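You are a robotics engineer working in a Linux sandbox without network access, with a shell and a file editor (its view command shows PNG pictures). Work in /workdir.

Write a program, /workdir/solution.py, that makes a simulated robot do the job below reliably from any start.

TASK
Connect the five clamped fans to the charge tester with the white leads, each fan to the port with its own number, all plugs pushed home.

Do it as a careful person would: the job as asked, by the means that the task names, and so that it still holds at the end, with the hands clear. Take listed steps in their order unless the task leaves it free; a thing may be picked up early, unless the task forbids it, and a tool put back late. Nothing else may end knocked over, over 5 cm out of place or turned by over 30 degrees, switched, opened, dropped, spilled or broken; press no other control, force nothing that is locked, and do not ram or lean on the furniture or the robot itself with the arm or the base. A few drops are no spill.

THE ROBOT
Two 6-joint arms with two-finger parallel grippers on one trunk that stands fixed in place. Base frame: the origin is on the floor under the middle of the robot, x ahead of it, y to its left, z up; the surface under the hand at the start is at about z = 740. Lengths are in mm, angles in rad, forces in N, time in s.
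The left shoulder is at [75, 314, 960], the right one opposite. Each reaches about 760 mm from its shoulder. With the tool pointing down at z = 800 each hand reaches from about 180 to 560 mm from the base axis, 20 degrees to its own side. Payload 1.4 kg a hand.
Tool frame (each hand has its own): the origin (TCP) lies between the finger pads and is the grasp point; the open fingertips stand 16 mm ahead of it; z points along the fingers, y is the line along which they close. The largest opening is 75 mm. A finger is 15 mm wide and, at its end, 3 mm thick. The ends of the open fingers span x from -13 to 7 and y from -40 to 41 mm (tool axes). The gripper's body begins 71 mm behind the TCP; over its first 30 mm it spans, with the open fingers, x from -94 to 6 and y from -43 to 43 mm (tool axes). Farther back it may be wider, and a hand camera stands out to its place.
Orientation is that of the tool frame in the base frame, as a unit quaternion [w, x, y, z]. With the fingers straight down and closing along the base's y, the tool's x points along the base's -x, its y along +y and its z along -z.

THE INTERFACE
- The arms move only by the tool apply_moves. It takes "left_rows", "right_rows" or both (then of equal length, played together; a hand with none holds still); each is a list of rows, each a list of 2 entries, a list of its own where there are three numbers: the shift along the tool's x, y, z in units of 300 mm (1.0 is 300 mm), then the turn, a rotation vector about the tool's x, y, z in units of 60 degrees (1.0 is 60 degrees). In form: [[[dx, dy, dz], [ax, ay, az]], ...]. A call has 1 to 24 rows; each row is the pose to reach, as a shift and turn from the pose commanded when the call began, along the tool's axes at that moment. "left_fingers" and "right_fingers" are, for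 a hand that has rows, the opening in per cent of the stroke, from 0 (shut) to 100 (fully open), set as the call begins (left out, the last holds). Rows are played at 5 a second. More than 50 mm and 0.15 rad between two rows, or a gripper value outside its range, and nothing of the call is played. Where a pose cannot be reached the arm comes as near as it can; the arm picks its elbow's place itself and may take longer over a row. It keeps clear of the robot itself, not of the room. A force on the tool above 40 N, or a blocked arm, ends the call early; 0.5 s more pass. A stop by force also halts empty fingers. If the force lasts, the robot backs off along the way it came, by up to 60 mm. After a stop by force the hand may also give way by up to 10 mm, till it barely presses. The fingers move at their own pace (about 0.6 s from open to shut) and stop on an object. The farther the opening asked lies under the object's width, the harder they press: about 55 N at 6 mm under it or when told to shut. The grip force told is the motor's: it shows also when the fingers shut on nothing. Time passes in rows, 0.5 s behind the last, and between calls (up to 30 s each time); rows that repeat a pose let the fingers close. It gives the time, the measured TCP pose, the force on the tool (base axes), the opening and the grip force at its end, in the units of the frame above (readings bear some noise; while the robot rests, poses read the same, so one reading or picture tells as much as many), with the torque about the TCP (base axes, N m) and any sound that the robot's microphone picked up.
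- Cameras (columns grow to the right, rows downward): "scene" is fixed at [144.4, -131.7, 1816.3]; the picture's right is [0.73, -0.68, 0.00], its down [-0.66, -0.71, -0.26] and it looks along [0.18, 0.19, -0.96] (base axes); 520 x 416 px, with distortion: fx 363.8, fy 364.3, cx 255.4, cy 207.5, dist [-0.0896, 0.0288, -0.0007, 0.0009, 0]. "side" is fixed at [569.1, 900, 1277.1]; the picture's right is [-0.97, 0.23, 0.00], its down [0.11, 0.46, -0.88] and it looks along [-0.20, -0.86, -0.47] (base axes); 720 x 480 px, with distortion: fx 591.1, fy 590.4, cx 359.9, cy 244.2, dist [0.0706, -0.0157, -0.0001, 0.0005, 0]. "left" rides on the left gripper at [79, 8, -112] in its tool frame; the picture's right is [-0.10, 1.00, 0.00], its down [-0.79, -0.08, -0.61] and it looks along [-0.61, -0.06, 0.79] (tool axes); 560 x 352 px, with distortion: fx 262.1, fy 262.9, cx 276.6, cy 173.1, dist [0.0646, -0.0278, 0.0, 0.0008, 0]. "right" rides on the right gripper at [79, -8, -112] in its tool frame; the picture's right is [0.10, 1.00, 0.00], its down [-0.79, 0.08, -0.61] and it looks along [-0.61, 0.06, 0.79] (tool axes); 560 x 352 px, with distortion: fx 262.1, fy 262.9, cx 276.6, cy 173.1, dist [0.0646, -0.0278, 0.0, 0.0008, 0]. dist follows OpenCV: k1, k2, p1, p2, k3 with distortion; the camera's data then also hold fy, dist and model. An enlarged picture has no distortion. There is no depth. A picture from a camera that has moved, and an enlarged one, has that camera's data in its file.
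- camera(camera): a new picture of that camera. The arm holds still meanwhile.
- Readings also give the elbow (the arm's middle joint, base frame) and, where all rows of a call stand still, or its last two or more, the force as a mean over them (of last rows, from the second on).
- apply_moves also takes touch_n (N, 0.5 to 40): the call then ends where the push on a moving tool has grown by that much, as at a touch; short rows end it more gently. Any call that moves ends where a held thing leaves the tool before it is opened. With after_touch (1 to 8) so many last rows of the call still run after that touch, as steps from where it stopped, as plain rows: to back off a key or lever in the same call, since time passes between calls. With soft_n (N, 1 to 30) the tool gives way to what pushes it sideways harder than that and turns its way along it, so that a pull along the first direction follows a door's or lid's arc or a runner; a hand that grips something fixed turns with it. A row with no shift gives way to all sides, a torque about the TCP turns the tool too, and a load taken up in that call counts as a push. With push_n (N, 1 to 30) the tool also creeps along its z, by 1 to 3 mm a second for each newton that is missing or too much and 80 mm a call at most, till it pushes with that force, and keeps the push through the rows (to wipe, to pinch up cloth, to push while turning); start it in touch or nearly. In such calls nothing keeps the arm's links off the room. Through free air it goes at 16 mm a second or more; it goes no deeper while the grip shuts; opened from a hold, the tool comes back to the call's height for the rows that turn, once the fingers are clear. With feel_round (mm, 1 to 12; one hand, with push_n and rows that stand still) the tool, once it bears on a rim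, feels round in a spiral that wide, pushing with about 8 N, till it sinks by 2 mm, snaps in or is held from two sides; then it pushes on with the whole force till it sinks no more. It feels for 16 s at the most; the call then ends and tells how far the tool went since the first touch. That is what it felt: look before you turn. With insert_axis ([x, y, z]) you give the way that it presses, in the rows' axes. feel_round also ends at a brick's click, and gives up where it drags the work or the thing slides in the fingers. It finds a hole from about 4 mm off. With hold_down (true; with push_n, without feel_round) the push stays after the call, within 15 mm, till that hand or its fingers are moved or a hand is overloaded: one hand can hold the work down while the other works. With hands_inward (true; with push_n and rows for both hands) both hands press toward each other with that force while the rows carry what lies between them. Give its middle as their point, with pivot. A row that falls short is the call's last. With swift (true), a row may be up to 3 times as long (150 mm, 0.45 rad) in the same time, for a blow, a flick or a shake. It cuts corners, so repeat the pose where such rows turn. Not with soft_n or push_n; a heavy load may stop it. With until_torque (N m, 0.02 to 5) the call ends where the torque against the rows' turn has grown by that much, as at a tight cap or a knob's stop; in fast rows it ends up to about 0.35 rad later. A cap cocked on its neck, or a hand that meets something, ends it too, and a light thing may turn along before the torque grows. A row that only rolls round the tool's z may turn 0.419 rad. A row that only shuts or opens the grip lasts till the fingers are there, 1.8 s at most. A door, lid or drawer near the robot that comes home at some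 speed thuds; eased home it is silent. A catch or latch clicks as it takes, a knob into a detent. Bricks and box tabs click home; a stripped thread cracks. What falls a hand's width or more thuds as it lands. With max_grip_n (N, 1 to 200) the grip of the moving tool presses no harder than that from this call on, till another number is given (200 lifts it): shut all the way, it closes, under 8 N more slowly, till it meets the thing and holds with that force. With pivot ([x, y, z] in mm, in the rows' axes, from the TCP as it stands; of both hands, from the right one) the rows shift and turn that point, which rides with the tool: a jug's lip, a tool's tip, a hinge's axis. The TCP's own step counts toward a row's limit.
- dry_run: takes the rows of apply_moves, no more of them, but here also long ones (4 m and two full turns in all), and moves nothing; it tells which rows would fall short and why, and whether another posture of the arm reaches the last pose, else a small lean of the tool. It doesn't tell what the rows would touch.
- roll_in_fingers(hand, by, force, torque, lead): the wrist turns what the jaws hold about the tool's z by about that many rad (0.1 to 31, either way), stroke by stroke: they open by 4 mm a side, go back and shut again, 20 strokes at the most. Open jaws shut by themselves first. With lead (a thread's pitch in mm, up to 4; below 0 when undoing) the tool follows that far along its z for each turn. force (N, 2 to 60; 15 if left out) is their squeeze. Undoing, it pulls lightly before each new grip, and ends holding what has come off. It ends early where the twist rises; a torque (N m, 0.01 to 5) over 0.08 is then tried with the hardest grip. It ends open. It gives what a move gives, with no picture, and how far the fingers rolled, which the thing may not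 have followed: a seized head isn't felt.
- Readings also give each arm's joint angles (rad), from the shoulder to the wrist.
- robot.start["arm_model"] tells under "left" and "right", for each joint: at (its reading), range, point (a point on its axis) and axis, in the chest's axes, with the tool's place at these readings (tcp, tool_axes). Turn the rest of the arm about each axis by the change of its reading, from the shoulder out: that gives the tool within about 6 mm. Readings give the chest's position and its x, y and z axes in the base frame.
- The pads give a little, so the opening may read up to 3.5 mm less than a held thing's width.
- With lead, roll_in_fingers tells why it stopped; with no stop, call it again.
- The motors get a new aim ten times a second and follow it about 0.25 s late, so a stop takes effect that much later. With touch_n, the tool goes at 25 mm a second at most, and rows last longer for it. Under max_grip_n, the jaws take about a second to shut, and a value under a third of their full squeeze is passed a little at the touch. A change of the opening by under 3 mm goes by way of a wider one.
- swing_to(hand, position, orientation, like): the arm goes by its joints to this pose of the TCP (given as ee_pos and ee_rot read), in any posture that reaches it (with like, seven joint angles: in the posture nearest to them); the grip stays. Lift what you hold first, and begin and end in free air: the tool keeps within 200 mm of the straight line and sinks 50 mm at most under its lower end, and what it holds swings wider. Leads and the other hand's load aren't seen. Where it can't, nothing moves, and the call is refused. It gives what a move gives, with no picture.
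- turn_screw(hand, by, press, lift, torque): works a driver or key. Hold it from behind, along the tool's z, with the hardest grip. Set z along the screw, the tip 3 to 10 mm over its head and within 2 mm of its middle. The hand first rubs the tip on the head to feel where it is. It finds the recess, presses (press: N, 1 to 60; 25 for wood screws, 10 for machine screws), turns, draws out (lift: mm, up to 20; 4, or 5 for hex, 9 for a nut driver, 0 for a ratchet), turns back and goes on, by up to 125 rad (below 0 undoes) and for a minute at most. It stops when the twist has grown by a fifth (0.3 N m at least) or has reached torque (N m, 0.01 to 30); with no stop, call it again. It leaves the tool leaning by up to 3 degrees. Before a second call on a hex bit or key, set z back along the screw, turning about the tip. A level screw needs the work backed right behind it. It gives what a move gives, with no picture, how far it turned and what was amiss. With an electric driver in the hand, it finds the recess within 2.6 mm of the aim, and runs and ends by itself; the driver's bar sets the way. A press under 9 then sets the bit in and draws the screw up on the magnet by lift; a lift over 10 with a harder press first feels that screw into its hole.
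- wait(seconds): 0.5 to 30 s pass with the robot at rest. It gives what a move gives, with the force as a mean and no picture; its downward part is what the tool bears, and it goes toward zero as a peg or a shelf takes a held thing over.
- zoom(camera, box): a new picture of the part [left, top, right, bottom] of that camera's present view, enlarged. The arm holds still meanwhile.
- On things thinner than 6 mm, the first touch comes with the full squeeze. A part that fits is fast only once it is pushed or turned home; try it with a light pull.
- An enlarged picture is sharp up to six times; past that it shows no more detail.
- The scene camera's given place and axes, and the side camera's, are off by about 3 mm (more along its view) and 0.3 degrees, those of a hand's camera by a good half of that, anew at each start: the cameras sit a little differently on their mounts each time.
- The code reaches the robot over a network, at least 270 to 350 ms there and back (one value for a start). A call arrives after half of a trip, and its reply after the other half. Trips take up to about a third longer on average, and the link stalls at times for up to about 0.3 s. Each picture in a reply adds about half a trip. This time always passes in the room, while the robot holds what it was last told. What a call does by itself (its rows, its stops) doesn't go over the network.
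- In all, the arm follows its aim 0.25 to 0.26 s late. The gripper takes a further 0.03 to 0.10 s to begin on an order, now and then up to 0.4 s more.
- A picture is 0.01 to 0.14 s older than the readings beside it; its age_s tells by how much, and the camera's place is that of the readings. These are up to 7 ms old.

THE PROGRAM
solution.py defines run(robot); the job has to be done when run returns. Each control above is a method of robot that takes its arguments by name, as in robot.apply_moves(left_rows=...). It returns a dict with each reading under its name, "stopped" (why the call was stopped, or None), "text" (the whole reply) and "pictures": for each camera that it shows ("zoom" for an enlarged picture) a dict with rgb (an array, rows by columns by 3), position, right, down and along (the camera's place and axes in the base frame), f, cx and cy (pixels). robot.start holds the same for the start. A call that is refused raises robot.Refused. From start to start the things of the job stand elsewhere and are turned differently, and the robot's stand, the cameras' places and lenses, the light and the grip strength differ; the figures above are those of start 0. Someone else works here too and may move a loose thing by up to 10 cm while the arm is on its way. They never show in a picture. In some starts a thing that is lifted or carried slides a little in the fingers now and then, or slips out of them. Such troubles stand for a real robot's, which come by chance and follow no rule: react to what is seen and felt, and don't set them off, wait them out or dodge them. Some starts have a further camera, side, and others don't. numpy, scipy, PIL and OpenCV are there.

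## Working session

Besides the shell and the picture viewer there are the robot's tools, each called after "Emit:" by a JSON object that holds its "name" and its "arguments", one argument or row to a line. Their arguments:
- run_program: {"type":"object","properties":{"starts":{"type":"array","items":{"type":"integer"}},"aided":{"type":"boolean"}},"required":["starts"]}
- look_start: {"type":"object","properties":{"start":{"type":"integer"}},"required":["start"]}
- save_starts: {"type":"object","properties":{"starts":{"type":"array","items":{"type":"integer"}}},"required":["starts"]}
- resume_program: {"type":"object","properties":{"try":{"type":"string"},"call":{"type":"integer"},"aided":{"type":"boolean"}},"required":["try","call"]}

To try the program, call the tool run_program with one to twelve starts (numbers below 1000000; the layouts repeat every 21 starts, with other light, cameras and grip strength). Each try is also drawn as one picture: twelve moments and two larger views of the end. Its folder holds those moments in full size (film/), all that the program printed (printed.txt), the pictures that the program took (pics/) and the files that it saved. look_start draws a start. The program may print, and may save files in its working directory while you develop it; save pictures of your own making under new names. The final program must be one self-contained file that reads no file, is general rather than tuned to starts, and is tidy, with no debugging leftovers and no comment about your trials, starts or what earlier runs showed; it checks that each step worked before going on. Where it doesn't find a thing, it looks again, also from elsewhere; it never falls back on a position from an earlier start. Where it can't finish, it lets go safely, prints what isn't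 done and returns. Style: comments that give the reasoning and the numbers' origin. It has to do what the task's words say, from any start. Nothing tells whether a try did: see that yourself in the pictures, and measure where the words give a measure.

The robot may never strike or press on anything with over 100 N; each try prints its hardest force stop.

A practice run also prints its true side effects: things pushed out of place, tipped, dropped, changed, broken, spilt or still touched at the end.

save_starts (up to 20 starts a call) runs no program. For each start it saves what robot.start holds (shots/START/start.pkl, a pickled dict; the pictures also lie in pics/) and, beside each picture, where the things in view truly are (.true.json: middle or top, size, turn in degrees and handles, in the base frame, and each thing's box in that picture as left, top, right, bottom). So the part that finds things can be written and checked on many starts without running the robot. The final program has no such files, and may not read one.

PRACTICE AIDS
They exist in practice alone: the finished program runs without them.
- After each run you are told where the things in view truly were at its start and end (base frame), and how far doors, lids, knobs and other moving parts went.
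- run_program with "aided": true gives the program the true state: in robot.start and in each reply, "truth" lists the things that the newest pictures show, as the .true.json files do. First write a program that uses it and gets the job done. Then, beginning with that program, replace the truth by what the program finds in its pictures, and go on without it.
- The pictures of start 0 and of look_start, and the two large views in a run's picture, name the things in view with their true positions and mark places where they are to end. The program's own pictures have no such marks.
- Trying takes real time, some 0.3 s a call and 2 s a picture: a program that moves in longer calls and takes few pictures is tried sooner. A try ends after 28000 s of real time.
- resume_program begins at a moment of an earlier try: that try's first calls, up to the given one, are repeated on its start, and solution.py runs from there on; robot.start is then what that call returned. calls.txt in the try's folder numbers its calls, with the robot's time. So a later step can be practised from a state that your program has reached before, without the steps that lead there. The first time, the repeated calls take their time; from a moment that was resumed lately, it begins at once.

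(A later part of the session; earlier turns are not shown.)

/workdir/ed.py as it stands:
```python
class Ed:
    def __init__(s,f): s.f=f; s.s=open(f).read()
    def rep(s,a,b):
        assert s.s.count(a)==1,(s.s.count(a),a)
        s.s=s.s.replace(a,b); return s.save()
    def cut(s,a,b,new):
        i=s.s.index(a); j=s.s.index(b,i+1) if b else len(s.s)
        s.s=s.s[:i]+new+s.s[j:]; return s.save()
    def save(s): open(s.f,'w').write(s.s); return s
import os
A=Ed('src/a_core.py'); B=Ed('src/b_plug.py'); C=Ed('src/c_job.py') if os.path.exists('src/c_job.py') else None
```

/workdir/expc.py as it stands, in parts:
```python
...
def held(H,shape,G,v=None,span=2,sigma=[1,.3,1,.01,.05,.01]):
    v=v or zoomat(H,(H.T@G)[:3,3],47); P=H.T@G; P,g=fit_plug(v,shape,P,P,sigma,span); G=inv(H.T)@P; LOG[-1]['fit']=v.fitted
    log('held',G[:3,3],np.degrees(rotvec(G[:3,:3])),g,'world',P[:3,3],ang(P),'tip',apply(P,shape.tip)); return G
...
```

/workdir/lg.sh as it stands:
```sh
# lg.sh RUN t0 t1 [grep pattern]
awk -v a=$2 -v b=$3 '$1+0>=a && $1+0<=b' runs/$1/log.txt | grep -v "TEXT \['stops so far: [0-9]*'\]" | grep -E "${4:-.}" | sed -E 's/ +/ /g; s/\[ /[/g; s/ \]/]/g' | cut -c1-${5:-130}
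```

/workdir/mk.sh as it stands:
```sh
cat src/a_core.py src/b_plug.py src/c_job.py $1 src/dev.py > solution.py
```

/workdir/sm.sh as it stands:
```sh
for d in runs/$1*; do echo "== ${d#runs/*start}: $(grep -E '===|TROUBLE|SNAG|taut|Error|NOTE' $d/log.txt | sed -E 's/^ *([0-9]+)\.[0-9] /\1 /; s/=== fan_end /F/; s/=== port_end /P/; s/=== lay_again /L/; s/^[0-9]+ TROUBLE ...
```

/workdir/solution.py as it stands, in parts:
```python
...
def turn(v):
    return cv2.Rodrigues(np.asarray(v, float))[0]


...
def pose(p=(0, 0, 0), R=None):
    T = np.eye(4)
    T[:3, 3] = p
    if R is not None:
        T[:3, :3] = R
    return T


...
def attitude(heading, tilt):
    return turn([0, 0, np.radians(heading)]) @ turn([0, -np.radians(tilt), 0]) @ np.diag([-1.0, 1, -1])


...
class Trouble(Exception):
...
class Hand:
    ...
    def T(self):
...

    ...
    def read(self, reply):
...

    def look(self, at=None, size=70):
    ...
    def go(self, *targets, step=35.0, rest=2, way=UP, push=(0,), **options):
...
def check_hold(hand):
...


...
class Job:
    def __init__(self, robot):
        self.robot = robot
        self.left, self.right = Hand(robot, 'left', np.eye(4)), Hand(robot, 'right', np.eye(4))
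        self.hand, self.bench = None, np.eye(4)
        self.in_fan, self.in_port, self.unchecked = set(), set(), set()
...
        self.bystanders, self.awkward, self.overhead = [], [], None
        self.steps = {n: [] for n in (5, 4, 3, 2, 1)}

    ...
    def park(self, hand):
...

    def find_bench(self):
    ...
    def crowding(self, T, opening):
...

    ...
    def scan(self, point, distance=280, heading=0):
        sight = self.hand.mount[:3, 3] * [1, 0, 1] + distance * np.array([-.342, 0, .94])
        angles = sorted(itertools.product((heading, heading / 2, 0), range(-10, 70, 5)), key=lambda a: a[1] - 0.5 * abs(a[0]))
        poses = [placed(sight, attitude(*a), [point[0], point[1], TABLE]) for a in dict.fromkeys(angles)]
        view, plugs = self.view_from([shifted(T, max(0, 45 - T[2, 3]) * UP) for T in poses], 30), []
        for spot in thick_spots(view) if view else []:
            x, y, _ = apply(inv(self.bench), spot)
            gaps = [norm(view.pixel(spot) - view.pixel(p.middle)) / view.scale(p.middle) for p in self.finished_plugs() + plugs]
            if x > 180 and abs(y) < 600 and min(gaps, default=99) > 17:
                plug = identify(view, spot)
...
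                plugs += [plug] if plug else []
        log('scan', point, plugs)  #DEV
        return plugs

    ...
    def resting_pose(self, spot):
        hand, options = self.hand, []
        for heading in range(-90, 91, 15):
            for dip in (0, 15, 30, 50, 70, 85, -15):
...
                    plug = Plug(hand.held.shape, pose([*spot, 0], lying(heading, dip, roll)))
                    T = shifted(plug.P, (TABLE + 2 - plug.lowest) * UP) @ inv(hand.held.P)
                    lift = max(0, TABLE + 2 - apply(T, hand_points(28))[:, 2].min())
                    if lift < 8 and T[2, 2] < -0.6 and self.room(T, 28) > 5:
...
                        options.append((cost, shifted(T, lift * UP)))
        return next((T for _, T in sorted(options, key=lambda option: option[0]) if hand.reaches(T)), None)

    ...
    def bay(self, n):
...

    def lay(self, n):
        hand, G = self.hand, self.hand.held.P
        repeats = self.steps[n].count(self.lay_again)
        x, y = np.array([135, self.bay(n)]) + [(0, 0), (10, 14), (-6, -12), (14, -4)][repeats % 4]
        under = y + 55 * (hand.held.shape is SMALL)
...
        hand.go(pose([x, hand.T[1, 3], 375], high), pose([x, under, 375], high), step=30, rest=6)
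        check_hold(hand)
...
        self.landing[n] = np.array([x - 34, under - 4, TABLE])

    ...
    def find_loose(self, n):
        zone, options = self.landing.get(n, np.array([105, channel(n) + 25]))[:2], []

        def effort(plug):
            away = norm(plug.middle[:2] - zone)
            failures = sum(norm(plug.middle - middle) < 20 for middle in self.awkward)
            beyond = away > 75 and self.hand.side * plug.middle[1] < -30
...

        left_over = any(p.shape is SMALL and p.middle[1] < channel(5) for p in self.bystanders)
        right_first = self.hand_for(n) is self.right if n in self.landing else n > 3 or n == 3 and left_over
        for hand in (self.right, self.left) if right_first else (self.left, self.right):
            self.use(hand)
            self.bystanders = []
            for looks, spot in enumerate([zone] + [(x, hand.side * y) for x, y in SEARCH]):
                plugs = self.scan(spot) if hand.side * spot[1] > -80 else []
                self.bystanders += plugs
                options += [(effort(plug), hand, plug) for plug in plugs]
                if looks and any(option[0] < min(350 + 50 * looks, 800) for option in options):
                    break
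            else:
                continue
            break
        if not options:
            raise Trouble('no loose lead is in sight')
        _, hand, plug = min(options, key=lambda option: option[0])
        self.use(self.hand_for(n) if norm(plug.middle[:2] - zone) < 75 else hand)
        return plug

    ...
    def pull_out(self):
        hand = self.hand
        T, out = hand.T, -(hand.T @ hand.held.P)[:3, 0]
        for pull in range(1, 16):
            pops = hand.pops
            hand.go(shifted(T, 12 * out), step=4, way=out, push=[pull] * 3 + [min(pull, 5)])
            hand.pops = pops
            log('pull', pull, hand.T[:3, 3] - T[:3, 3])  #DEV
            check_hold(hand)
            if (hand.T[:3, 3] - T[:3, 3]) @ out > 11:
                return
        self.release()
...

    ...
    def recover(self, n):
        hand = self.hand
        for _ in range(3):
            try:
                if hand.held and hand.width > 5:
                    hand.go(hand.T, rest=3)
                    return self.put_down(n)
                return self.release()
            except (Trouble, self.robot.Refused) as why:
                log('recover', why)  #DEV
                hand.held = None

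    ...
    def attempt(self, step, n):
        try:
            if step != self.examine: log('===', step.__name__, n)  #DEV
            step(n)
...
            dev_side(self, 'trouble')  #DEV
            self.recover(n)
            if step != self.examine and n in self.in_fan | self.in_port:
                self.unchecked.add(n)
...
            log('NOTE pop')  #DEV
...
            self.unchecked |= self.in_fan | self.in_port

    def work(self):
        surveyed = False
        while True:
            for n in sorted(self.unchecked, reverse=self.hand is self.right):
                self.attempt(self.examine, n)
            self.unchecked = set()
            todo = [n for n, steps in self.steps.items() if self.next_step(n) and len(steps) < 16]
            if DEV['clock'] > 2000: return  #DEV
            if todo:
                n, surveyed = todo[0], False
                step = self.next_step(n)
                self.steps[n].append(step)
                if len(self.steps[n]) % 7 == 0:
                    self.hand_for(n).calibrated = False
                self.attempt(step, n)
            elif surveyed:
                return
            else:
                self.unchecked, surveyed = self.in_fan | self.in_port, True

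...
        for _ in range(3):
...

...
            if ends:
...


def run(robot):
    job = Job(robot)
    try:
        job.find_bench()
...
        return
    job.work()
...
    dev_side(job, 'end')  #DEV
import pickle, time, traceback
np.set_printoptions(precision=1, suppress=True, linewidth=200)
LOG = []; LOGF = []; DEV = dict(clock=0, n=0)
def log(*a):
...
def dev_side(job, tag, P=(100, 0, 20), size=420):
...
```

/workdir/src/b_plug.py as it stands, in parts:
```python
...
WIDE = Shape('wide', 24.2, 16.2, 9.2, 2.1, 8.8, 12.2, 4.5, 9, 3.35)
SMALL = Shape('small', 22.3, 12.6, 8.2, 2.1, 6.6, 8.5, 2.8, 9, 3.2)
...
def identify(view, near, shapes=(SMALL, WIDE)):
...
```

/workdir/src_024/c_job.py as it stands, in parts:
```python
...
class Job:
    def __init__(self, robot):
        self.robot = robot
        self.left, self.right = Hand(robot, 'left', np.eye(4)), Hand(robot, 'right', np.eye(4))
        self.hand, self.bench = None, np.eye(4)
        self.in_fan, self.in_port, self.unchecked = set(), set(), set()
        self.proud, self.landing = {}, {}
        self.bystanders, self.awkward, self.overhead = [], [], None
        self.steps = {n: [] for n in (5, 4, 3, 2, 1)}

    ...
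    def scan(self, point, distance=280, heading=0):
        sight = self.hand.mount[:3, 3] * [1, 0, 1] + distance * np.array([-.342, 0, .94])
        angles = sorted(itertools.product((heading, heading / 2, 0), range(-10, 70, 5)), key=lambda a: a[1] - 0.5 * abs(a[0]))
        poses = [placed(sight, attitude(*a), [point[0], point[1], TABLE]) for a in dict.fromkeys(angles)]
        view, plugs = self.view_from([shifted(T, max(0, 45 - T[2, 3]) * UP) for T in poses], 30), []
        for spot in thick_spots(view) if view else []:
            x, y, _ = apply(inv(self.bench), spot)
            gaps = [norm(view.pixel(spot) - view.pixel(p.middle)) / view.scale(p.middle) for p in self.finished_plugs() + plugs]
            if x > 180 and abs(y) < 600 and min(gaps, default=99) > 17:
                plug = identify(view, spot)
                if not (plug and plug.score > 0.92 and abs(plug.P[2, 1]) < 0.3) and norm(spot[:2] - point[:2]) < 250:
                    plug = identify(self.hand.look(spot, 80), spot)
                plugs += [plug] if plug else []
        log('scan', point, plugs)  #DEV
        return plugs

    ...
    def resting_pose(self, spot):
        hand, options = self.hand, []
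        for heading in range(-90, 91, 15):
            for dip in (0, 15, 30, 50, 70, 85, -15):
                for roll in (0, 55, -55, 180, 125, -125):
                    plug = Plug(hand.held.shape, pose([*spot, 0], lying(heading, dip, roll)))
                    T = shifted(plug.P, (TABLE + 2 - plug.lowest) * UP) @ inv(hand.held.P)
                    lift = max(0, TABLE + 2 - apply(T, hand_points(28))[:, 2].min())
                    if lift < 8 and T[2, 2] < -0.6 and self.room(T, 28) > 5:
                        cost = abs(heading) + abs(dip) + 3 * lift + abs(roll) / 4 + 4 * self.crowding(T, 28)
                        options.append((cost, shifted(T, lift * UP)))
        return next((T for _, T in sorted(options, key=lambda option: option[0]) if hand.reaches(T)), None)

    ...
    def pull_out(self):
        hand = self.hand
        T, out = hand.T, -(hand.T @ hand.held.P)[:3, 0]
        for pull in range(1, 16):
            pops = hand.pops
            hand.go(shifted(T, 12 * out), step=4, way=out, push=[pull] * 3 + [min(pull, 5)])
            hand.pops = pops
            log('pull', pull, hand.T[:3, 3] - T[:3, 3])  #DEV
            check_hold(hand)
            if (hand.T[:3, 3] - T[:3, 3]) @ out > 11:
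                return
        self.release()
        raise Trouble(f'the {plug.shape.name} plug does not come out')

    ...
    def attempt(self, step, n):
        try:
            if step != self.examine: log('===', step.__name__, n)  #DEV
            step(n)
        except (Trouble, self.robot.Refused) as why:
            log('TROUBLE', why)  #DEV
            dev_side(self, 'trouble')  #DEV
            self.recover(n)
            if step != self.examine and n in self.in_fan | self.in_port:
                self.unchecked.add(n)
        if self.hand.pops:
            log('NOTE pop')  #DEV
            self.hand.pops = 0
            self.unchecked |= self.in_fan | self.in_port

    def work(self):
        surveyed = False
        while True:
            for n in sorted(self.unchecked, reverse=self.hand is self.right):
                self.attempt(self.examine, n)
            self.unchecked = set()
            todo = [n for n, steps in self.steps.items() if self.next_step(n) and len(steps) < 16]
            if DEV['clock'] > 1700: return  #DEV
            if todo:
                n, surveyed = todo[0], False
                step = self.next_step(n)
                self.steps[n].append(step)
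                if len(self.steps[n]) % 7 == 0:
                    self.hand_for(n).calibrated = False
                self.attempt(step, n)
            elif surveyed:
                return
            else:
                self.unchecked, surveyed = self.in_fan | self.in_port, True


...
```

```bash
cd /workdir && grep -c clutter src/b_plug.py && cat > e1.py <<'E'
from ed import *
C.rep("""                if not (plug and plug.score > 0.92 and abs(plug.P[2, 1]) < 0.3) and norm(spot[:2] - point[:2]) < 250:
                    plug = identify(self.hand.look(spot, 80), spot)
""","""                if not (plug and plug.score > 0.92 and abs(plug.P[2, 1]) < 0.3):
                    plug = identify(self.hand.look(spot, 80), spot) if norm(spot[:2] - point[:2]) < 250 else None
""")
C.cut("""            beyond = away > 75 and""","""        left_over =""","""            beyond = away > 75 and self.hand.side * plug.middle[1] < -30
            doubt = np.clip(6 * (plug.clutter - 60), 0, 330) + 1000 * max(0, 0.9 - plug.score)
            return away - 350 * (away < 75) + 300 * (plug.shape is WIDE) + 330 * failures + doubt + 900 * beyond

""")
C.cut("""    def lay(self, n):""","""        self.landing[n] = np.array([x - 34""","""    def lay(self, n):
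        hand, G = self.hand, self.hand.held.P
        repeats = self.steps[n].count(self.lay_again)
        x, y = np.array([135, self.bay(n)]) + [(0, 0), (10, 14), (-6, -12), (14, -4)][repeats % 4]
        under = y + 55 * (hand.held.shape is SMALL)
        roll = turn(0.9 * hand.side * np.sign(G[0, 0]) * abs(G[1, 2]) * G[:3, 0])
        high, middle, low = (attitude(0, tilt) @ roll for tilt in (88, 83, 53))
        hand.go(pose([x, hand.T[1, 3], 375], high), pose([x, under, 375], high), step=30, rest=6)
        check_hold(hand)
        hand.go(pose([x, under, 275], middle), pose([x - 23, y + 25, 170], low), step=18, rest=0)
""")
C.rep("""                        cost = abs(heading) + abs(dip) + 3 * lift + abs(roll) / 4 + 4 * self.crowding(T, 28)
""","""                        cost = (abs(heading) + abs(dip) + 3 * lift + abs((roll + 90) % 180 - 90) / 2
                                + 40 * abs(T[2, 1] - hand.T[2, 1]) + 4 * self.crowding(T, 28))
""")
C.rep("for roll in (0, 55, -55, 180, 125, -125):","for roll in (0, 40, -40, 55, -55, 125, -125, 140, -140):")
C.rep("raise Trouble(f'the {plug.shape.name} plug does not come out')","raise Trouble('the plug does not come out')")
C.rep("""        except (Trouble, self.robot.Refused) as why:
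            log('TROUBLE', why)  #DEV
""","""        except Exception as why:
            self.reasons[n] = why
            log('TROUBLE', why, '' if isinstance(why, (Trouble, self.robot.Refused)) else 'Error ' + traceback.format_exc())  #DEV
""")
C.rep("self.proud, self.landing = {}, {}","self.proud, self.landing, self.reasons = {}, {}, {}")
C.rep("""        if self.hand.pops:
            log('NOTE pop')  #DEV
            self.hand.pops = 0
""","""        if self.left.pops or self.right.pops:
            log('NOTE pop')  #DEV
            self.left.pops = self.right.pops = 0
""")
C.rep("DEV['clock'] > 1700","DEV['clock'] > 2000")
C.cut("""

def run(robot):""",None,"""
    def withdraw(self):
        for _ in range(3):
            with suppress(Trouble, self.robot.Refused):
                return self.park(self.hand)
        print(f'The {self.hand.name} hand could not be moved clear.')

    def report(self):
        for n in sorted(self.steps):
            ends = [f'fan {n}'] * (n not in self.in_fan or n in self.proud) + [f'port {n}'] * (n not in self.in_port)
            if ends:
                print(f'Not done: no plug is home in {" or ".join(ends)} ({self.reasons.get(n, "it did not stay in")}).')
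        if not any(map(self.next_step, self.steps)):
            print('All five fans are connected to their ports.')


def run(robot):
    job = Job(robot)
    try:
        job.find_bench()
    except (Trouble, robot.Refused) as why:
        print(f'Not done: no fan is connected ({why}).')
        return
    job.work()
    job.withdraw()
    job.report()
    dev_side(job, 'end')  #DEV
""")
E
python3 e1.py && sh mk.sh && python3 -c "import ast;ast.parse(open('solution.py').read())"
```

```text
3
```

```bash
cd /workdir && cat > e1.py <<'E'
from ed import *
C.rep("for roll in (0, 40, -40, 55, -55, 125, -125, 140, -140):","for roll in (0, 40, -40, 55, -55, 125, -125, 140, -140, 180):")
E
python3 e1.py && sh mk.sh && python3 -m pyflakes solution.py 2>&1 | head; df -h /workdir | tail -1; du -sh runs
```

```text
python3.13: No module named pyflakes
/dev/vda        252G  6.1G   76G   8% /
4.6G	runs
```

Emit:
{"name": "run_program", "arguments": {
  "starts": [40,45,41,49,51,21,37,38,35,39,22,26]
}}

```text
start 40: the program ran to its end; ended at 964 s after 497 calls; force stops 0; side effects: none; picture: runs/025_start40/film.png
truly, at the start (base frame, mm): charging lead middle [325.0, 310.0, 742.0]; wide plug middle [404.0, 359.0, 744.0], turned -71.0 degrees; small plug middle [417.0, 319.0, 744.0], turned -71.0 degrees; charging lead middle [566.0, 191.0, 742.0]; wide plug middle [631.0, 201.0, 744.0], turned -56.0 degrees; small plug middle [654.0, 166.0, 744.0], turned -56.0 degrees; charging lead middle [448.0, 135.0, 742.0]; wide plug middle [530.0, 179.0, 744.0], turned -75.0 degrees; small plug middle [541.0, 139.0, 744.0], turned -75.0 degrees; charging lead middle [365.0, -363.0, 742.0]; wide plug middle [446.0, -317.0, 744.0], turned -74.0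 degrees; small plug middle [457.0, -358.0, 744.0], turned -74.0 degrees; charging lead middle [502.0, -383.0, 742.0]; wide plug middle [594.0, -358.0, 744.0], turned -94.0 degrees; small plug middle [591.0, -400.0, 744.0], turned -94.0 degrees
truly, at the end (base frame, mm): charging lead middle [427.0, 47.0, 795.0]; wide plug middle [396.0, 60.0, 786.0], turned -90.0 degrees; small plug middle [563.0, 60.0, 790.0], turned -90.0 degrees; charging lead middle [438.0, 18.0, 793.0]; wide plug middle [396.0, -10.0, 786.0], turned -91.0 degrees; small plug middle [563.0, -10.0, 790.0], turned -90.0 degrees; charging lead middle [444.0, -119.0, 792.0]; wide plug middle [396.0, -80.0, 786.0], turned -90.0 degrees; small plug middle [563.0, -80.0, 790.0], turned -90.0 degrees; charging lead middle [446.0, -189.0, 792.0]; wide plug middle [396.0, -150.0, 786.0], turned -90.0 degrees; small plug middle [563.0, -150.0, 790.0], turned -90.0 degrees; charging lead middle [450.0, -264.0, 809.0]; wide plug middle [396.0, -220.0, 786.0], turned -90.0 degrees; small plug middle [563.0, -220.0, 790.0], turned -90.0 degrees
All five fans are connected to their ports.

start 45: the program ran to its end; ended at 989 s after 483 calls; force stops 0; side effects: none; picture: runs/025_start45/film.png
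truly, at the start (base frame, mm): charging lead middle [446.0, 478.0, 742.0]; wide plug middle [536.0, 497.0, 744.0], turned -91.0 degrees; small plug middle [535.0, 455.0, 744.0], turned -91.0 degrees; charging lead middle [416.0, 307.0, 742.0]; wide plug middle [495.0, 355.0, 744.0], turned -72.0 degrees; small plug middle [508.0, 315.0, 744.0], turned -72.0 degrees; charging lead middle [509.0, 256.0, 742.0]; wide plug middle [579.0, 317.0, 744.0], turned -62.0 degrees; small plug middle [599.0, 280.0, 744.0], turned -62.0 degrees; charging lead middle [499.0, -217.0, 742.0]; wide plug middle [585.0, -183.0, 744.0], turned -81.0 degrees; small plug middle [592.0, -224.0, 744.0], turned -81.0 degrees; charging lead middle [377.0, -314.0, 742.0]; wide plug middle [466.0, -286.0, 744.0], turned -85.0 degrees; small plug middle [469.0, -328.0, 744.0], turned -85.0 degrees
truly, at the end (base frame, mm): charging lead middle [495.0, 121.0, 792.0]; wide plug middle [446.0, 160.0, 786.0], turned -90.0 degrees; small plug middle [613.0, 160.0, 790.0], turned -90.0 degrees; charging lead middle [495.0, 51.0, 792.0]; wide plug middle [446.0, 90.0, 786.0], turned -90.0 degrees; small plug middle [613.0, 90.0, 791.0], turned -90.0 degrees; charging lead middle [495.0, -19.0, 791.0]; wide plug middle [446.0, 20.0, 786.0], turned -90.0 degrees; small plug middle [613.0, 20.0, 790.0], turned -90.0 degrees; charging lead middle [496.0, -160.0, 810.0]; wide plug middle [446.0, -120.0, 786.0], turned -90.0 degrees; small plug middle [613.0, -120.0, 790.0], turned -90.0 degrees; charging lead middle [496.0, -89.0, 792.0]; wide plug middle [446.0, -50.0, 786.0], turned -90.0 degrees; small plug middle [613.0, -50.0, 790.0], turned -90.0 degrees
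All five fans are connected to their ports.

start 41: the program ran to its end; ended at 1086 s after 543 calls; force stops 0; side effects: none; picture: runs/025_start41/film.png
truly, at the start (base frame, mm): charging lead middle [404.0, 376.0, 742.0]; wide plug middle [488.0, 417.0, 744.0], turned -77.0 degrees; small plug middle [497.0, 376.0, 744.0], turned -77.0 degrees; charging lead middle [523.0, 320.0, 742.0]; wide plug middle [615.0, 303.0, 744.0], turned -114.0 degrees; small plug middle [598.0, 264.0, 744.0], turned -114.0 degrees; charging lead middle [386.0, 178.0, 742.0]; wide plug middle [474.0, 207.0, 744.0], turned -85.0 degrees; small plug middle [478.0, 165.0, 744.0], turned -85.0 degrees; charging lead middle [411.0, -351.0, 742.0]; wide plug middle [502.0, -329.0, 744.0], turned -89.0 degrees; small plug middle [502.0, -371.0, 744.0], turned -89.0 degrees; charging lead middle [530.0, -399.0, 742.0]; wide plug middle [609.0, -347.0, 744.0], turned -72.0 degrees; small plug middle [621.0, -387.0, 744.0], turned -72.0 degrees
truly, at the end (base frame, mm): charging lead middle [495.0, 21.0, 792.0]; wide plug middle [446.0, 60.0, 786.0], turned -90.0 degrees; small plug middle [613.0, 60.0, 791.0], turned -90.0 degrees; charging lead middle [495.0, -49.0, 791.0]; wide plug middle [446.0, -10.0, 786.0], turned -90.0 degrees; small plug middle [613.0, -10.0, 790.0], turned -90.0 degrees; charging lead middle [497.0, -122.0, 797.0]; wide plug middle [446.0, -80.0, 786.0], turned -90.0 degrees; small plug middle [613.0, -80.0, 790.0], turned -90.0 degrees; charging lead middle [496.0, -189.0, 792.0]; wide plug middle [446.0, -150.0, 786.0], turned -90.0 degrees; small plug middle [613.0, -150.0, 790.0], turned -90.0 degrees; charging lead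 middle [494.0, -259.0, 808.0]; wide plug middle [446.0, -220.0, 786.0], turned -90.0 degrees; small plug middle [613.0, -220.0, 790.0], turned -90.0 degrees
All five fans are connected to their ports.

start 49: the program ran to its end; ended at 1019 s after 495 calls; force stops 0; side effects: none; picture: runs/025_start49/film.png
truly, at the start (base frame, mm): charging lead middle [491.0, 354.0, 742.0]; wide plug middle [574.0, 397.0, 744.0], turned -76.0 degrees; small plug middle [584.0, 356.0, 744.0], turned -76.0 degrees; charging lead middle [374.0, 381.0, 743.0]; wide plug middle [466.0, 396.0, 744.0], turned -94.0 degrees; small plug middle [463.0, 353.0, 745.0], turned -94.0 degrees; charging lead middle [470.0, 212.0, 742.0]; wide plug middle [560.0, 208.0, 744.0], turned -99.0 degrees; small plug middle [553.0, 166.0, 744.0], turned -99.0 degrees; charging lead middle [452.0, -165.0, 742.0]; wide plug middle [542.0, -133.0, 744.0], turned -110.0 degrees; small plug middle [527.0, -173.0, 744.0], turned -110.0 degrees; charging lead middle [444.0, -228.0, 742.0]; wide plug middle [540.0, -234.0, 744.0], turned -127.0 degrees; small plug middle [515.0, -267.0, 744.0], turned -127.0 degrees
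truly, at the end (base frame, mm): charging lead middle [445.0, 121.0, 792.0]; wide plug middle [396.0, 160.0, 786.0], turned -90.0 degrees; small plug middle [563.0, 160.0, 790.0], turned -90.0 degrees; charging lead middle [445.0, 52.0, 792.0]; wide plug middle [396.0, 90.0, 786.0], turned -90.0 degrees; small plug middle [563.0, 90.0, 790.0], turned -90.0 degrees; charging lead middle [443.0, -17.0, 793.0]; wide plug middle [396.0, 20.0, 786.0], turned -90.0 degrees; small plug middle [563.0, 20.0, 791.0], turned -90.0 degrees; charging lead middle [459.0, -166.0, 802.0]; wide plug middle [396.0, -120.0, 786.0], turned -90.0 degrees; small plug middle [563.0, -120.0, 790.0], turned -90.0 degrees; charging lead middle [455.0, -96.0, 789.0]; wide plug middle [396.0, -50.0, 786.0], turned -90.0 degrees; small plug middle [563.0, -50.0, 790.0], turned -90.0 degrees
All five fans are connected to their ports.

start 51: the program ran to its end; ended at 1016 s after 555 calls; force stops 0; side effects: none; picture: runs/025_start51/film.png
truly, at the start (base frame, mm): charging lead middle [456.0, 349.0, 742.0]; wide plug middle [545.0, 350.0, 744.0], turned -93.0 degrees; small plug middle [542.0, 309.0, 744.0], turned -93.0 degrees; charging lead middle [389.0, 280.0, 742.0]; wide plug middle [477.0, 311.0, 744.0], turned -84.0 degrees; small plug middle [481.0, 269.0, 744.0], turned -84.0 degrees; charging lead middle [308.0, 175.0, 742.0]; wide plug middle [390.0, 192.0, 744.0], turned -79.0 degrees; small plug middle [402.0, 155.0, 744.0], turned -82.0 degrees; charging lead middle [387.0, -250.0, 742.0]; wide plug middle [480.0, -238.0, 744.0], turned -96.0 degrees; small plug middle [474.0, -280.0, 744.0], turned -96.0 degrees; charging lead middle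 [251.0, -419.0, 742.0]; wide plug middle [338.0, -386.0, 744.0], turned -82.0 degrees; small plug middle [343.0, -428.0, 744.0], turned -82.0 degrees
truly, at the end (base frame, mm): charging lead middle [396.0, 76.0, 791.0]; wide plug middle [346.0, 110.0, 786.0], turned -90.0 degrees; small plug middle [513.0, 110.0, 790.0], turned -90.0 degrees; charging lead middle [396.0, 1.0, 792.0]; wide plug middle [346.0, 40.0, 786.0], turned -90.0 degrees; small plug middle [513.0, 40.0, 790.0], turned -90.0 degrees; charging lead middle [398.0, -58.0, 791.0]; wide plug middle [346.0, -30.0, 786.0], turned -89.0 degrees; small plug middle [513.0, -30.0, 790.0], turned -90.0 degrees; charging lead middle [396.0, -211.0, 807.0]; wide plug middle [346.0, -170.0, 786.0], turned -90.0 degrees; small plug middle [513.0, -170.0, 790.0], turned -90.0 degrees; charging lead middle [396.0, -140.0, 792.0]; wide plug middle [346.0, -100.0, 787.0], turned -90.0 degrees; small plug middle [513.0, -100.0, 790.0], turned -90.0 degrees
All five fans are connected to their ports.

start 21: the program ran to its end; ended at 2009 s after 1010 calls; force stops 1, the hardest at 158 N; side effects: none; picture: runs/025_start21/film.png
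truly, at the start (base frame, mm): charging lead middle [543.0, 265.0, 742.0]; wide plug middle [603.0, 335.0, 744.0], turned -54.0 degrees; small plug middle [628.0, 301.0, 744.0], turned -54.0 degrees; charging lead middle [450.0, 347.0, 742.0]; wide plug middle [538.0, 374.0, 744.0], turned -86.0 degrees; small plug middle [541.0, 332.0, 744.0], turned -86.0 degrees; charging lead middle [355.0, 238.0, 742.0]; wide plug middle [424.0, 300.0, 744.0], turned -61.0 degrees; small plug middle [444.0, 263.0, 744.0], turned -61.0 degrees; charging lead middle [437.0, -157.0, 757.0]; wide plug middle [464.0, -85.0, 744.0], turned -104.0 degrees; small plug middle [455.0, -125.0, 745.0], turned -104.0 degrees; charging lead middle [521.0, -167.0, 742.0]; small plug middle [588.0, -231.0, 744.0], turned -121.0 degrees
truly, at the end (base frame, mm): charging lead middle [543.0, 265.0, 742.0]; wide plug middle [603.0, 335.0, 744.0], turned -54.0 degrees; small plug middle [628.0, 301.0, 744.0], turned -54.0 degrees; charging lead middle [450.0, 347.0, 742.0]; wide plug middle [538.0, 374.0, 744.0], turned -86.0 degrees; small plug middle [541.0, 332.0, 744.0], turned -86.0 degrees; charging lead middle [355.0, 238.0, 742.0]; wide plug middle [424.0, 300.0, 744.0], turned -61.0 degrees; small plug middle [444.0, 263.0, 744.0], turned -61.0 degrees; charging lead middle [466.0, -66.0, 747.0]; wide plug middle [532.0, 9.0, 747.0], turned -114.0 degrees; small plug middle [436.0, -133.0, 747.0], turned 8.0 degrees; charging lead middle [447.0, -164.0, 797.0]; wide plug middle [396.0, -120.0, 786.0], turned -90.0 degrees; small plug middle [563.0, -121.0, 791.0], turned -89.0 degrees
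Not done: no plug is home in fan 1 or port 1 (it did not stay in).
Not done: no plug is home in fan 2 or port 2 (it did not stay in).
Not done: no plug is home in fan 3 or port 3 (it did not stay in).
Not done: no plug is home in fan 4 or port 4 (stopped in row 10 (right hand): the arm was blocked; the commanded pose is now the measured one).

start 37: the program ran to its end; ended at 967 s after 480 calls; force stops 0; side effects: none; picture: runs/025_start37/film.png
truly, at the start (base frame, mm): charging lead middle [472.0, 516.0, 742.0]; wide plug middle [565.0, 516.0, 744.0], turned -103.0 degrees; small plug middle [555.0, 475.0, 744.0], turned -103.0 degrees; charging lead middle [525.0, 436.0, 742.0]; wide plug middle [609.0, 395.0, 744.0], turned -129.0 degrees; small plug middle [582.0, 363.0, 744.0], turned -129.0 degrees; charging lead middle [467.0, 275.0, 742.0]; wide plug middle [553.0, 240.0, 744.0], turned -125.0 degrees; small plug middle [529.0, 206.0, 744.0], turned -125.0 degrees; charging lead middle [425.0, -224.0, 742.0]; wide plug middle [489.0, -156.0, 745.0], turned -56.0 degrees; small plug middle [512.0, -191.0, 744.0], turned -56.0 degrees; charging lead middle [559.0, -152.0, 742.0]; wide plug middle [647.0, -144.0, 744.0], turned -99.0 degrees; small plug middle [640.0, -185.0, 744.0], turned -99.0 degrees
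truly, at the end (base frame, mm): charging lead middle [445.0, 171.0, 792.0]; wide plug middle [396.0, 210.0, 786.0], turned -90.0 degrees; small plug middle [563.0, 210.0, 790.0], turned -90.0 degrees; charging lead middle [446.0, 101.0, 792.0]; wide plug middle [396.0, 140.0, 786.0], turned -90.0 degrees; small plug middle [563.0, 140.0, 791.0], turned -90.0 degrees; charging lead middle [445.0, 31.0, 792.0]; wide plug middle [396.0, 70.0, 786.0], turned -90.0 degrees; small plug middle [563.0, 70.0, 790.0], turned -90.0 degrees; charging lead middle [445.0, -108.0, 812.0]; wide plug middle [396.0, -70.0, 786.0], turned -90.0 degrees; small plug middle [563.0, -70.0, 790.0], turned -90.0 degrees; charging lead middle [446.0, -42.0, 796.0]; wide plug middle [396.0, 0.0, 786.0], turned -90.0 degrees; small plug middle [563.0, 0.0, 790.0], turned -90.0 degrees
All five fans are connected to their ports.

start 38: the program ran to its end; ended at 965 s after 513 calls; force stops 0; side effects: none; picture: runs/025_start38/film.png
truly, at the start (base frame, mm): charging lead middle [419.0, 371.0, 742.0]; wide plug middle [491.0, 423.0, 744.0], turned -58.0 degrees; small plug middle [513.0, 388.0, 744.0], turned -58.0 degrees; charging lead middle [274.0, 307.0, 742.0]; wide plug middle [364.0, 331.0, 744.0], turned -88.0 degrees; small plug middle [365.0, 289.0, 744.0], turned -88.0 degrees; charging lead middle [461.0, 272.0, 742.0]; wide plug middle [544.0, 231.0, 744.0], turned -129.0 degrees; small plug middle [518.0, 199.0, 744.0], turned -129.0 degrees; charging lead middle [424.0, -175.0, 742.0]; wide plug middle [502.0, -218.0, 744.0], turned -124.0 degrees; small plug middle [478.0, -252.0, 744.0], turned -124.0 degrees; charging lead middle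 [397.0, -324.0, 742.0]; wide plug middle [486.0, -297.0, 744.0], turned -86.0 degrees; small plug middle [489.0, -339.0, 744.0], turned -86.0 degrees
truly, at the end (base frame, mm): charging lead middle [393.0, 4.0, 794.0]; wide plug middle [346.0, 40.0, 786.0], turned -90.0 degrees; small plug middle [513.0, 40.0, 791.0], turned -90.0 degrees; charging lead middle [396.0, 71.0, 792.0]; wide plug middle [346.0, 110.0, 786.0], turned -90.0 degrees; small plug middle [513.0, 110.0, 791.0], turned -90.0 degrees; charging lead middle [396.0, -69.0, 792.0]; wide plug middle [346.0, -30.0, 786.0], turned -90.0 degrees; small plug middle [513.0, -30.0, 791.0], turned -90.0 degrees; charging lead middle [391.0, -209.0, 809.0]; wide plug middle [346.0, -170.0, 786.0], turned -89.0 degrees; small plug middle [513.0, -170.0, 790.0], turned -90.0 degrees; charging lead middle [396.0, -139.0, 792.0]; wide plug middle [346.0, -100.0, 786.0], turned -90.0 degrees; small plug middle [513.0, -100.0, 790.0], turned -90.0 degrees
All five fans are connected to their ports.

start 35: the program ran to its end; ended at 944 s after 500 calls; force stops 0; side effects: none; picture: runs/025_start35/film.png
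truly, at the start (base frame, mm): charging lead middle [461.0, 259.0, 742.0]; wide plug middle [552.0, 241.0, 744.0], turned -114.0 degrees; small plug middle [535.0, 203.0, 744.0], turned -114.0 degrees; charging lead middle [370.0, 285.0, 743.0]; wide plug middle [461.0, 267.0, 745.0], turned -113.0 degrees; small plug middle [443.0, 229.0, 744.0], turned -115.0 degrees; charging lead middle [324.0, 132.0, 743.0]; wide plug middle [409.0, 169.0, 744.0], turned -79.0 degrees; small plug middle [417.0, 128.0, 744.0], turned -79.0 degrees; charging lead middle [388.0, -334.0, 742.0]; wide plug middle [469.0, -287.0, 744.0], turned -73.0 degrees; small plug middle [481.0, -328.0, 744.0], turned -73.0 degrees; charging lead middle [433.0, -503.0, 742.0]; wide plug middle [496.0, -434.0, 744.0], turned -55.0 degrees; small plug middle [519.0, -469.0, 744.0], turned -55.0 degrees; label feeder middle [521.0, 760.0, 777.0], turned -90.0 degrees
truly, at the end (base frame, mm): charging lead middle [395.0, -49.0, 792.0]; wide plug middle [346.0, -10.0, 787.0], turned -90.0 degrees; small plug middle [513.0, -10.0, 791.0], turned -90.0 degrees; charging lead middle [396.0, 21.0, 792.0]; wide plug middle [346.0, 60.0, 786.0], turned -90.0 degrees; small plug middle [513.0, 60.0, 791.0], turned -90.0 degrees; charging lead middle [394.0, -116.0, 793.0]; wide plug middle [345.0, -79.0, 788.0], turned -90.0 degrees; small plug middle [513.0, -80.0, 790.0], turned -90.0 degrees; charging lead middle [395.0, -260.0, 809.0]; wide plug middle [346.0, -220.0, 786.0], turned -89.0 degrees; small plug middle [513.0, -220.0, 790.0], turned -90.0 degrees; charging lead middle [395.0, -189.0, 793.0]; wide plug middle [346.0, -150.0, 786.0], turned -90.0 degrees; small plug middle [513.0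, -150.0, 790.0], turned -90.0 degrees; label feeder middle [521.0, 760.0, 777.0], turned -90.0 degrees
All five fans are connected to their ports.

start 39: the program ran to its end; ended at 1033 s after 521 calls; force stops 0; side effects: none; picture: runs/025_start39/film.png
truly, at the start (base frame, mm): charging lead middle [478.0, 309.0, 746.0]; wide plug middle [553.0, 362.0, 744.0], turned -70.0 degrees; small plug middle [567.0, 323.0, 744.0], turned -70.0 degrees; charging lead middle [352.0, 301.0, 742.0]; wide plug middle [439.0, 332.0, 744.0], turned -84.0 degrees; small plug middle [444.0, 290.0, 744.0], turned -84.0 degrees; charging lead middle [503.0, 233.0, 742.0]; wide plug middle [589.0, 200.0, 744.0], turned -124.0 degrees; small plug middle [566.0, 165.0, 744.0], turned -124.0 degrees; charging lead middle [452.0, -278.0, 742.0]; wide plug middle [546.0, -259.0, 744.0], turned -106.0 degrees; small plug middle [534.0, -299.0, 744.0], turned -106.0 degrees; charging lead middle [295.0, -469.0, 742.0]; wide plug middle [383.0, -438.0, 744.0], turned -84.0 degrees; small plug middle [387.0, -480.0, 744.0], turned -84.0 degrees
truly, at the end (base frame, mm): charging lead middle [448.0, 19.0, 795.0]; wide plug middle [396.0, 60.0, 786.0], turned -90.0 degrees; small plug middle [563.0, 60.0, 790.0], turned -90.0 degrees; charging lead middle [446.0, -49.0, 793.0]; wide plug middle [396.0, -10.0, 786.0], turned -90.0 degrees; small plug middle [563.0, -10.0, 791.0], turned -90.0 degrees; charging lead middle [445.0, -118.0, 791.0]; wide plug middle [396.0, -80.0, 786.0], turned -90.0 degrees; small plug middle [563.0, -80.0, 790.0], turned -90.0 degrees; charging lead middle [451.0, -264.0, 805.0]; wide plug middle [396.0, -220.0,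 786.0], turned -89.0 degrees; small plug middle [563.0, -220.0, 790.0], turned -90.0 degrees; charging lead middle [446.0, -189.0, 793.0]; wide plug middle [396.0, -150.0, 786.0], turned -90.0 degrees; small plug middle [563.0, -150.0, 790.0], turned -90.0 degrees
All five fans are connected to their ports.

start 22: the program ran to its end; ended at 944 s after 471 calls; force stops 0; side effects: none; picture: runs/025_start22/film.png
truly, at the start (base frame, mm): charging lead middle [401.0, 508.0, 742.0]; wide plug middle [486.0, 545.0, 744.0], turned -79.0 degrees; small plug middle [494.0, 504.0, 744.0], turned -79.0 degrees; charging lead middle [375.0, 427.0, 742.0]; wide plug middle [468.0, 425.0, 744.0], turned -104.0 degrees; small plug middle [457.0, 384.0, 744.0], turned -104.0 degrees; charging lead middle [485.0, 306.0, 742.0]; wide plug middle [578.0, 304.0, 744.0], turned -105.0 degrees; small plug middle [567.0, 263.0, 744.0], turned -105.0 degrees; charging lead middle [461.0, -159.0, 742.0]; wide plug middle [554.0, -183.0, 744.0], turned -126.0 degrees; small plug middle [529.0, -217.0, 744.0], turned -126.0 degrees; charging lead middle [399.0, -292.0, 742.0]; wide plug middle [492.0, -301.0, 744.0], turned -108.0 degrees; small plug middle [479.0, -340.0, 744.0], turned -108.0 degrees
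truly, at the end (base frame, mm): charging lead middle [445.0, 172.0, 792.0]; wide plug middle [396.0, 210.0, 786.0], turned -90.0 degrees; small plug middle [563.0, 210.0, 790.0], turned -90.0 degrees; charging lead middle [445.0, 101.0, 792.0]; wide plug middle [396.0, 140.0, 786.0], turned -90.0 degrees; small plug middle [563.0, 140.0, 790.0], turned -90.0 degrees; charging lead middle [445.0, 31.0, 792.0]; wide plug middle [396.0, 70.0, 786.0], turned -90.0 degrees; small plug middle [563.0, 70.0, 790.0], turned -90.0 degrees; charging lead middle [448.0, -112.0, 809.0]; wide plug middle [396.0, -70.0, 786.0], turned -90.0 degrees; small plug middle [563.0, -70.0, 790.0], turned -90.0 degrees; charging lead middle [445.0, -39.0, 792.0]; wide plug middle [395.0, 0.0, 786.0], turned -90.0 degrees; small plug middle [563.0, 0.0, 791.0], turned -90.0 degrees
All five fans are connected to their ports.

start 26: the program ran to its end; ended at 1006 s after 490 calls; force stops 0; side effects: none; picture: runs/025_start26/film.png
truly, at the start (base frame, mm): charging lead middle [402.0, 376.0, 742.0]; wide plug middle [488.0, 412.0, 744.0], turned -81.0 degrees; small plug middle [494.0, 370.0, 744.0], turned -81.0 degrees; charging lead middle [504.0, 287.0, 742.0]; wide plug middle [594.0, 262.0, 744.0], turned -119.0 degrees; small plug middle [573.0, 225.0, 744.0], turned -119.0 degrees; charging lead middle [419.0, 120.0, 742.0]; wide plug middle [484.0, 105.0, 744.0], turned -81.0 degrees; small plug middle [490.0, 63.0, 744.0], turned -81.0 degrees; charging lead middle [384.0, -244.0, 742.0]; wide plug middle [454.0, -183.0, 744.0], turned -61.0 degrees; small plug middle [474.0, -220.0, 744.0], turned -61.0 degrees; charging lead middle [362.0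, -343.0, 742.0]; wide plug middle [453.0, -364.0, 744.0], turned -116.0 degrees; small plug middle [434.0, -401.0, 744.0], turned -116.0 degrees
truly, at the end (base frame, mm): charging lead middle [395.0, 71.0, 792.0]; wide plug middle [346.0, 110.0, 786.0], turned -90.0 degrees; small plug middle [513.0, 110.0, 791.0], turned -90.0 degrees; charging lead middle [396.0, 1.0, 792.0]; wide plug middle [346.0, 40.0, 786.0], turned -90.0 degrees; small plug middle [513.0, 40.0, 790.0], turned -90.0 degrees; charging lead middle [383.0, -54.0, 792.0]; wide plug middle [346.0, -30.0, 786.0], turned -90.0 degrees; small plug middle [513.0, -30.0, 790.0], turned -90.0 degrees; charging lead middle [393.0, -207.0, 806.0]; wide plug middle [346.0, -170.0, 786.0], turned -90.0 degrees; small plug middle [513.0, -170.0, 790.0], turned -90.0 degrees; charging lead middle [396.0, -139.0, 792.0]; wide plug middle [346.0, -100.0, 786.0], turned -90.0 degrees; small plug middle [513.0, -100.0, 790.0], turned -90.0 degrees
All five fans are connected to their ports.
```

```bash
cd /workdir; sh sm.sh 025 40 1400; grep -n "TEXT" runs/025_start21/log.txt | cut -c1-200
```

```text
== 21: 5 F5;100 P5;!something is in the way of the hand ;139 P5;!plug does not sit squarely in the finge;*socket empty 5;243 F5;!wide plug is no longer under the hand ;291 F5;!small plug does not go into fan 5 ;*pop;566 F5;*not square;647 F5;*not square;741 F5;*not square;814 F5;914 P5;1019 F4;!small plug is not where it was seen ;1052 F4;!small plug is not where it was seen ;1107 F4;!small plug is not where it was seen ;1192 F4;1291 SNAG 200 [ 41.6 11.6 132.9];!lead is caught ;1313 F4;!small plug is no longer under the hand ;1360 F4;*shape wide(53.7 -99.2 -26.9|h-151 p0 r8;!small plug is no longer under the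 hand ;1403 F4;*shape wide(53.9 -99.9 -27.2|h-151 p0 r8;!small plug is no longer under the hand ;1511 F4;*shape wide(53.9 -99.1 -26.9|h-151 p0 r8;1567 SNAG 260 [15.5 13. 69. ];!lead is caught ;1585 F4;!fingers do not get down beside the wide;1665 F4;!fingers cannot get at the small plug ;1692 F4;!stopped in row 10 (right hand): the arm;1764 F4;!stopped in row 10 (right hand): the arm;1839 F4;!stopped in row 10 (right hand): the arm;1918 F4;!stopped in row 10 (right hand): the arm;
== 22: 5 F5;112 P5;197 F4;290 P4;373 F3;487 P3;566 F2;655 P2;738 F1;822 P1;
== 26: 7 F5;*not square;93 F5;160 P5;249 F4;340 P4;423 F3;542 P3;625 F2;714 P2;796 F1;889 P1;
== 35: 6 F5;123 P5;207 F4;304 P4;384 F3;502 P3;580 F2;667 P2;750 F1;837 P1;
== 37: 5 F5;113 P5;209 F4;312 P4;393 F3;506 P3;599 F2;689 P2;766 F1;850 P1;
== 38: 6 F5;119 P5;201 F4;290 P4;373 F3;486 P3;562 F2;647 P2;729 F1;843 P1;
== 39: 5 F5;113 P5;197 F4;291 P4;376 F3;495 P3;583 F2;676 P2;755 F1;872 P1;
== 40: 6 F5;111 P5;202 F4;294 P4;380 F3;492 P3;573 F2;658 P2;736 F1;847 P1;
== 41: 6 F5;124 P5;212 F4;307 P4;395 F3;*not square;492 F3;588 P3;684 F2;777 P2;863 F1;966 P1;
== 45: 7 F5;113 P5;208 F4;311 P4;404 F3;517 P3;610 F2;700 P2;779 F1;869 P1;
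== 49: 7 F5;*not square;92 F5;162 P5;255 F4;351 P4;434 F3;552 P3;632 F2;732 P2;813 F1;901 P1;
== 51: 6 F5;122 P5;211 F4;318 P4;407 F3;532 P3;615 F2;711 P2;801 F1;891 P1;
93:  94.4 TEXT ['heard: snap']
325: 365.6 TEXT ['heard: pop']
752: 907.7 TEXT ['heard: snap']
837:1010.0 TEXT ['heard: snap']
1171:1306.0 TEXT ['stopped in row 12 (right hand): the force on the tool passed its limit at 158 N (the readings are from after the stop); the commanded pose is now the measured one']
1571:1740.3 TEXT ['stopped in row 10 (right hand): the arm was blocked; the commanded pose is now the measured one']
1624:1820.5 TEXT ['stopped in row 10 (right hand): the arm was blocked; the commanded pose is now the measured one']
1685:1899.5 TEXT ['stopped in row 10 (right hand): the arm was blocked; the commanded pose is now the measured one']
1759:1985.4 TEXT ['stopped in row 10 (right hand): the arm was blocked; the commanded pose is now the measured one']
```

```bash
cd /workdir && sh lg.sh 025_start35 480 660 'push|lined|TEXT|===|hold|exam|gapes|seat' 140 | head -40; python3 ps.py 025
```

```text
 483.4 push 3 [2.6 0.9 -0.1]
 485.3 push 6 [4.2 0.7 1.6]
 488.5 push 9 [5.8 -0.6 -0.2]
 492.3 push 13 [6.5 -0.4 -0.5]
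 496.7 TEXT ['heard: snap']
 496.7 push 16 [9.7 -0.2 -0.5]
 502.4 === port_end 3
 528.5 hold wide(103.2 53.2 3.4|h15 p-19 r-0|0.89) [-6.5 -0.1 13.9] 47.23 was [-6.4 0. 14.1] 47.50 corner [-1.5 -0.1 4.8]
 552.8 hold wide(-81.5 37.5 24.2|h111 p-89 r-69|0.92) [-0.9 -0.1 14.1] 90.55 was [1.2 -0.1 14.8] 91.23 corner [-3.5 -0.1 4.1]
 559.7 lined up [-2.7 -1.5 0.5] 0
 563.5 push 3 [3.8 -0.5 0.6]
 565.2 push 6 [6.6 -0. 0.3]
 568.4 push 9 [6.9 -0.6 1.1]
 572.2 TEXT ['heard: snap']
 572.2 push 13 [8.7 -0.1 1.7]
 580.7 examine 3 True True
 580.7 gapes 0.88 0.34
 580.7 seat small(169.0 0.6 16.2|h0 p-0 r0|1.00) [0.3 0.6 0.1]
 580.7 gapes 1.63 0.52
 580.7 === fan_end 2
 643.4 hold small(100.7 68.9 16.3|h0 p0 r0|0.98) [1.2 0. 14.] 33.54 was [1. 0. 14.3] 33.49 corner [8.1 0. 6.4]
 648.8 lined up [-3.2 -1.3 -0.1] 0
 652.8 push 3 [3.3 -0.3 -0.5]
 654.5 push 6 [4.7 -0.6 0.]
 657.7 push 9 [5.8 -0.4 -0.1]
F 57 / 62 line-ups 1.4 snap at {13: 52, 16: 5}
 ok lined [-3.  -0.2 -0.4] [0.7 0.9 0.6]
 ok push 0 [2.5 0.3 0.2] [0.6 0.9 0.5] [ 0.3 -1.3 -1. ] [3.6 3.3 1. ]
 ok push 1 [4.  0.3 0.7] [0.7 1.  0.6] [ 2.2 -1.5 -1.8] [6.  2.9 1.8]
 ok push 2 [4.9 0.2 0.4] [0.7 0.9 0.7] [ 3.  -1.5 -2. ] [6.4 3.3 3. ]
  FAIL 21 5 368.6 [-3.6 -0.5  1.4] [ 0.5 -0.9  0.3] [0.5, 1.6, 2.0, 1.9, 1.9, 2.2, 2.2]
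  FAIL 21 5 415.1 [-7.2 -0.7 -1.9] [ 0.5 -0.7  0.3] [0.5, 1.0, 1.0]
  FAIL 21 5 443.4 [-3.  -1.2  1.4] [ 1.7 -0.7  0.8] [1.7, 2.7, 2.6, 2.6, 2.8, 2.9, 3.3]
  FAIL 21 5 488.4 [-7.4 -1.  -1.6] [-0.  -0.3  0.6] [-0.0, 0.9, 1.1]
  FAIL 21 5 516.1 [-3.9 -0.5  1.8] [ 1.1 -1.1  1.7] [1.1, 2.0, 1.8, 2.4, 2.6, 2.6, 2.9]
P 56 / 57 line-ups 1.7 snap at {13: 54, 16: 2}
 ok lined [-1.  -0.   0.4] [1.5 1.2 1. ]
 ok push 0 [ 3.4 -0.1  0.7] [1.  0.7 0.5] [ 0.9 -2.  -0.8] [5.9 3.2 1.5]
 ok push 1 [ 5.1 -0.   0.8] [1.2 0.5 0.7] [ 1.8 -1.3 -0.8] [9.2 0.9 2.7]
 ok push 2 [6.4 0.  0.9] [1.4 0.5 0.7] [ 4.4 -1.1 -0.4] [10.5  1.1  2.6]
  FAIL 39 1 934.8 [ 0.   2.4 -5.3] [ 1.2  1.4 -2.3] [1.2, 1.8, 1.9, 1.8, 2.3]
```

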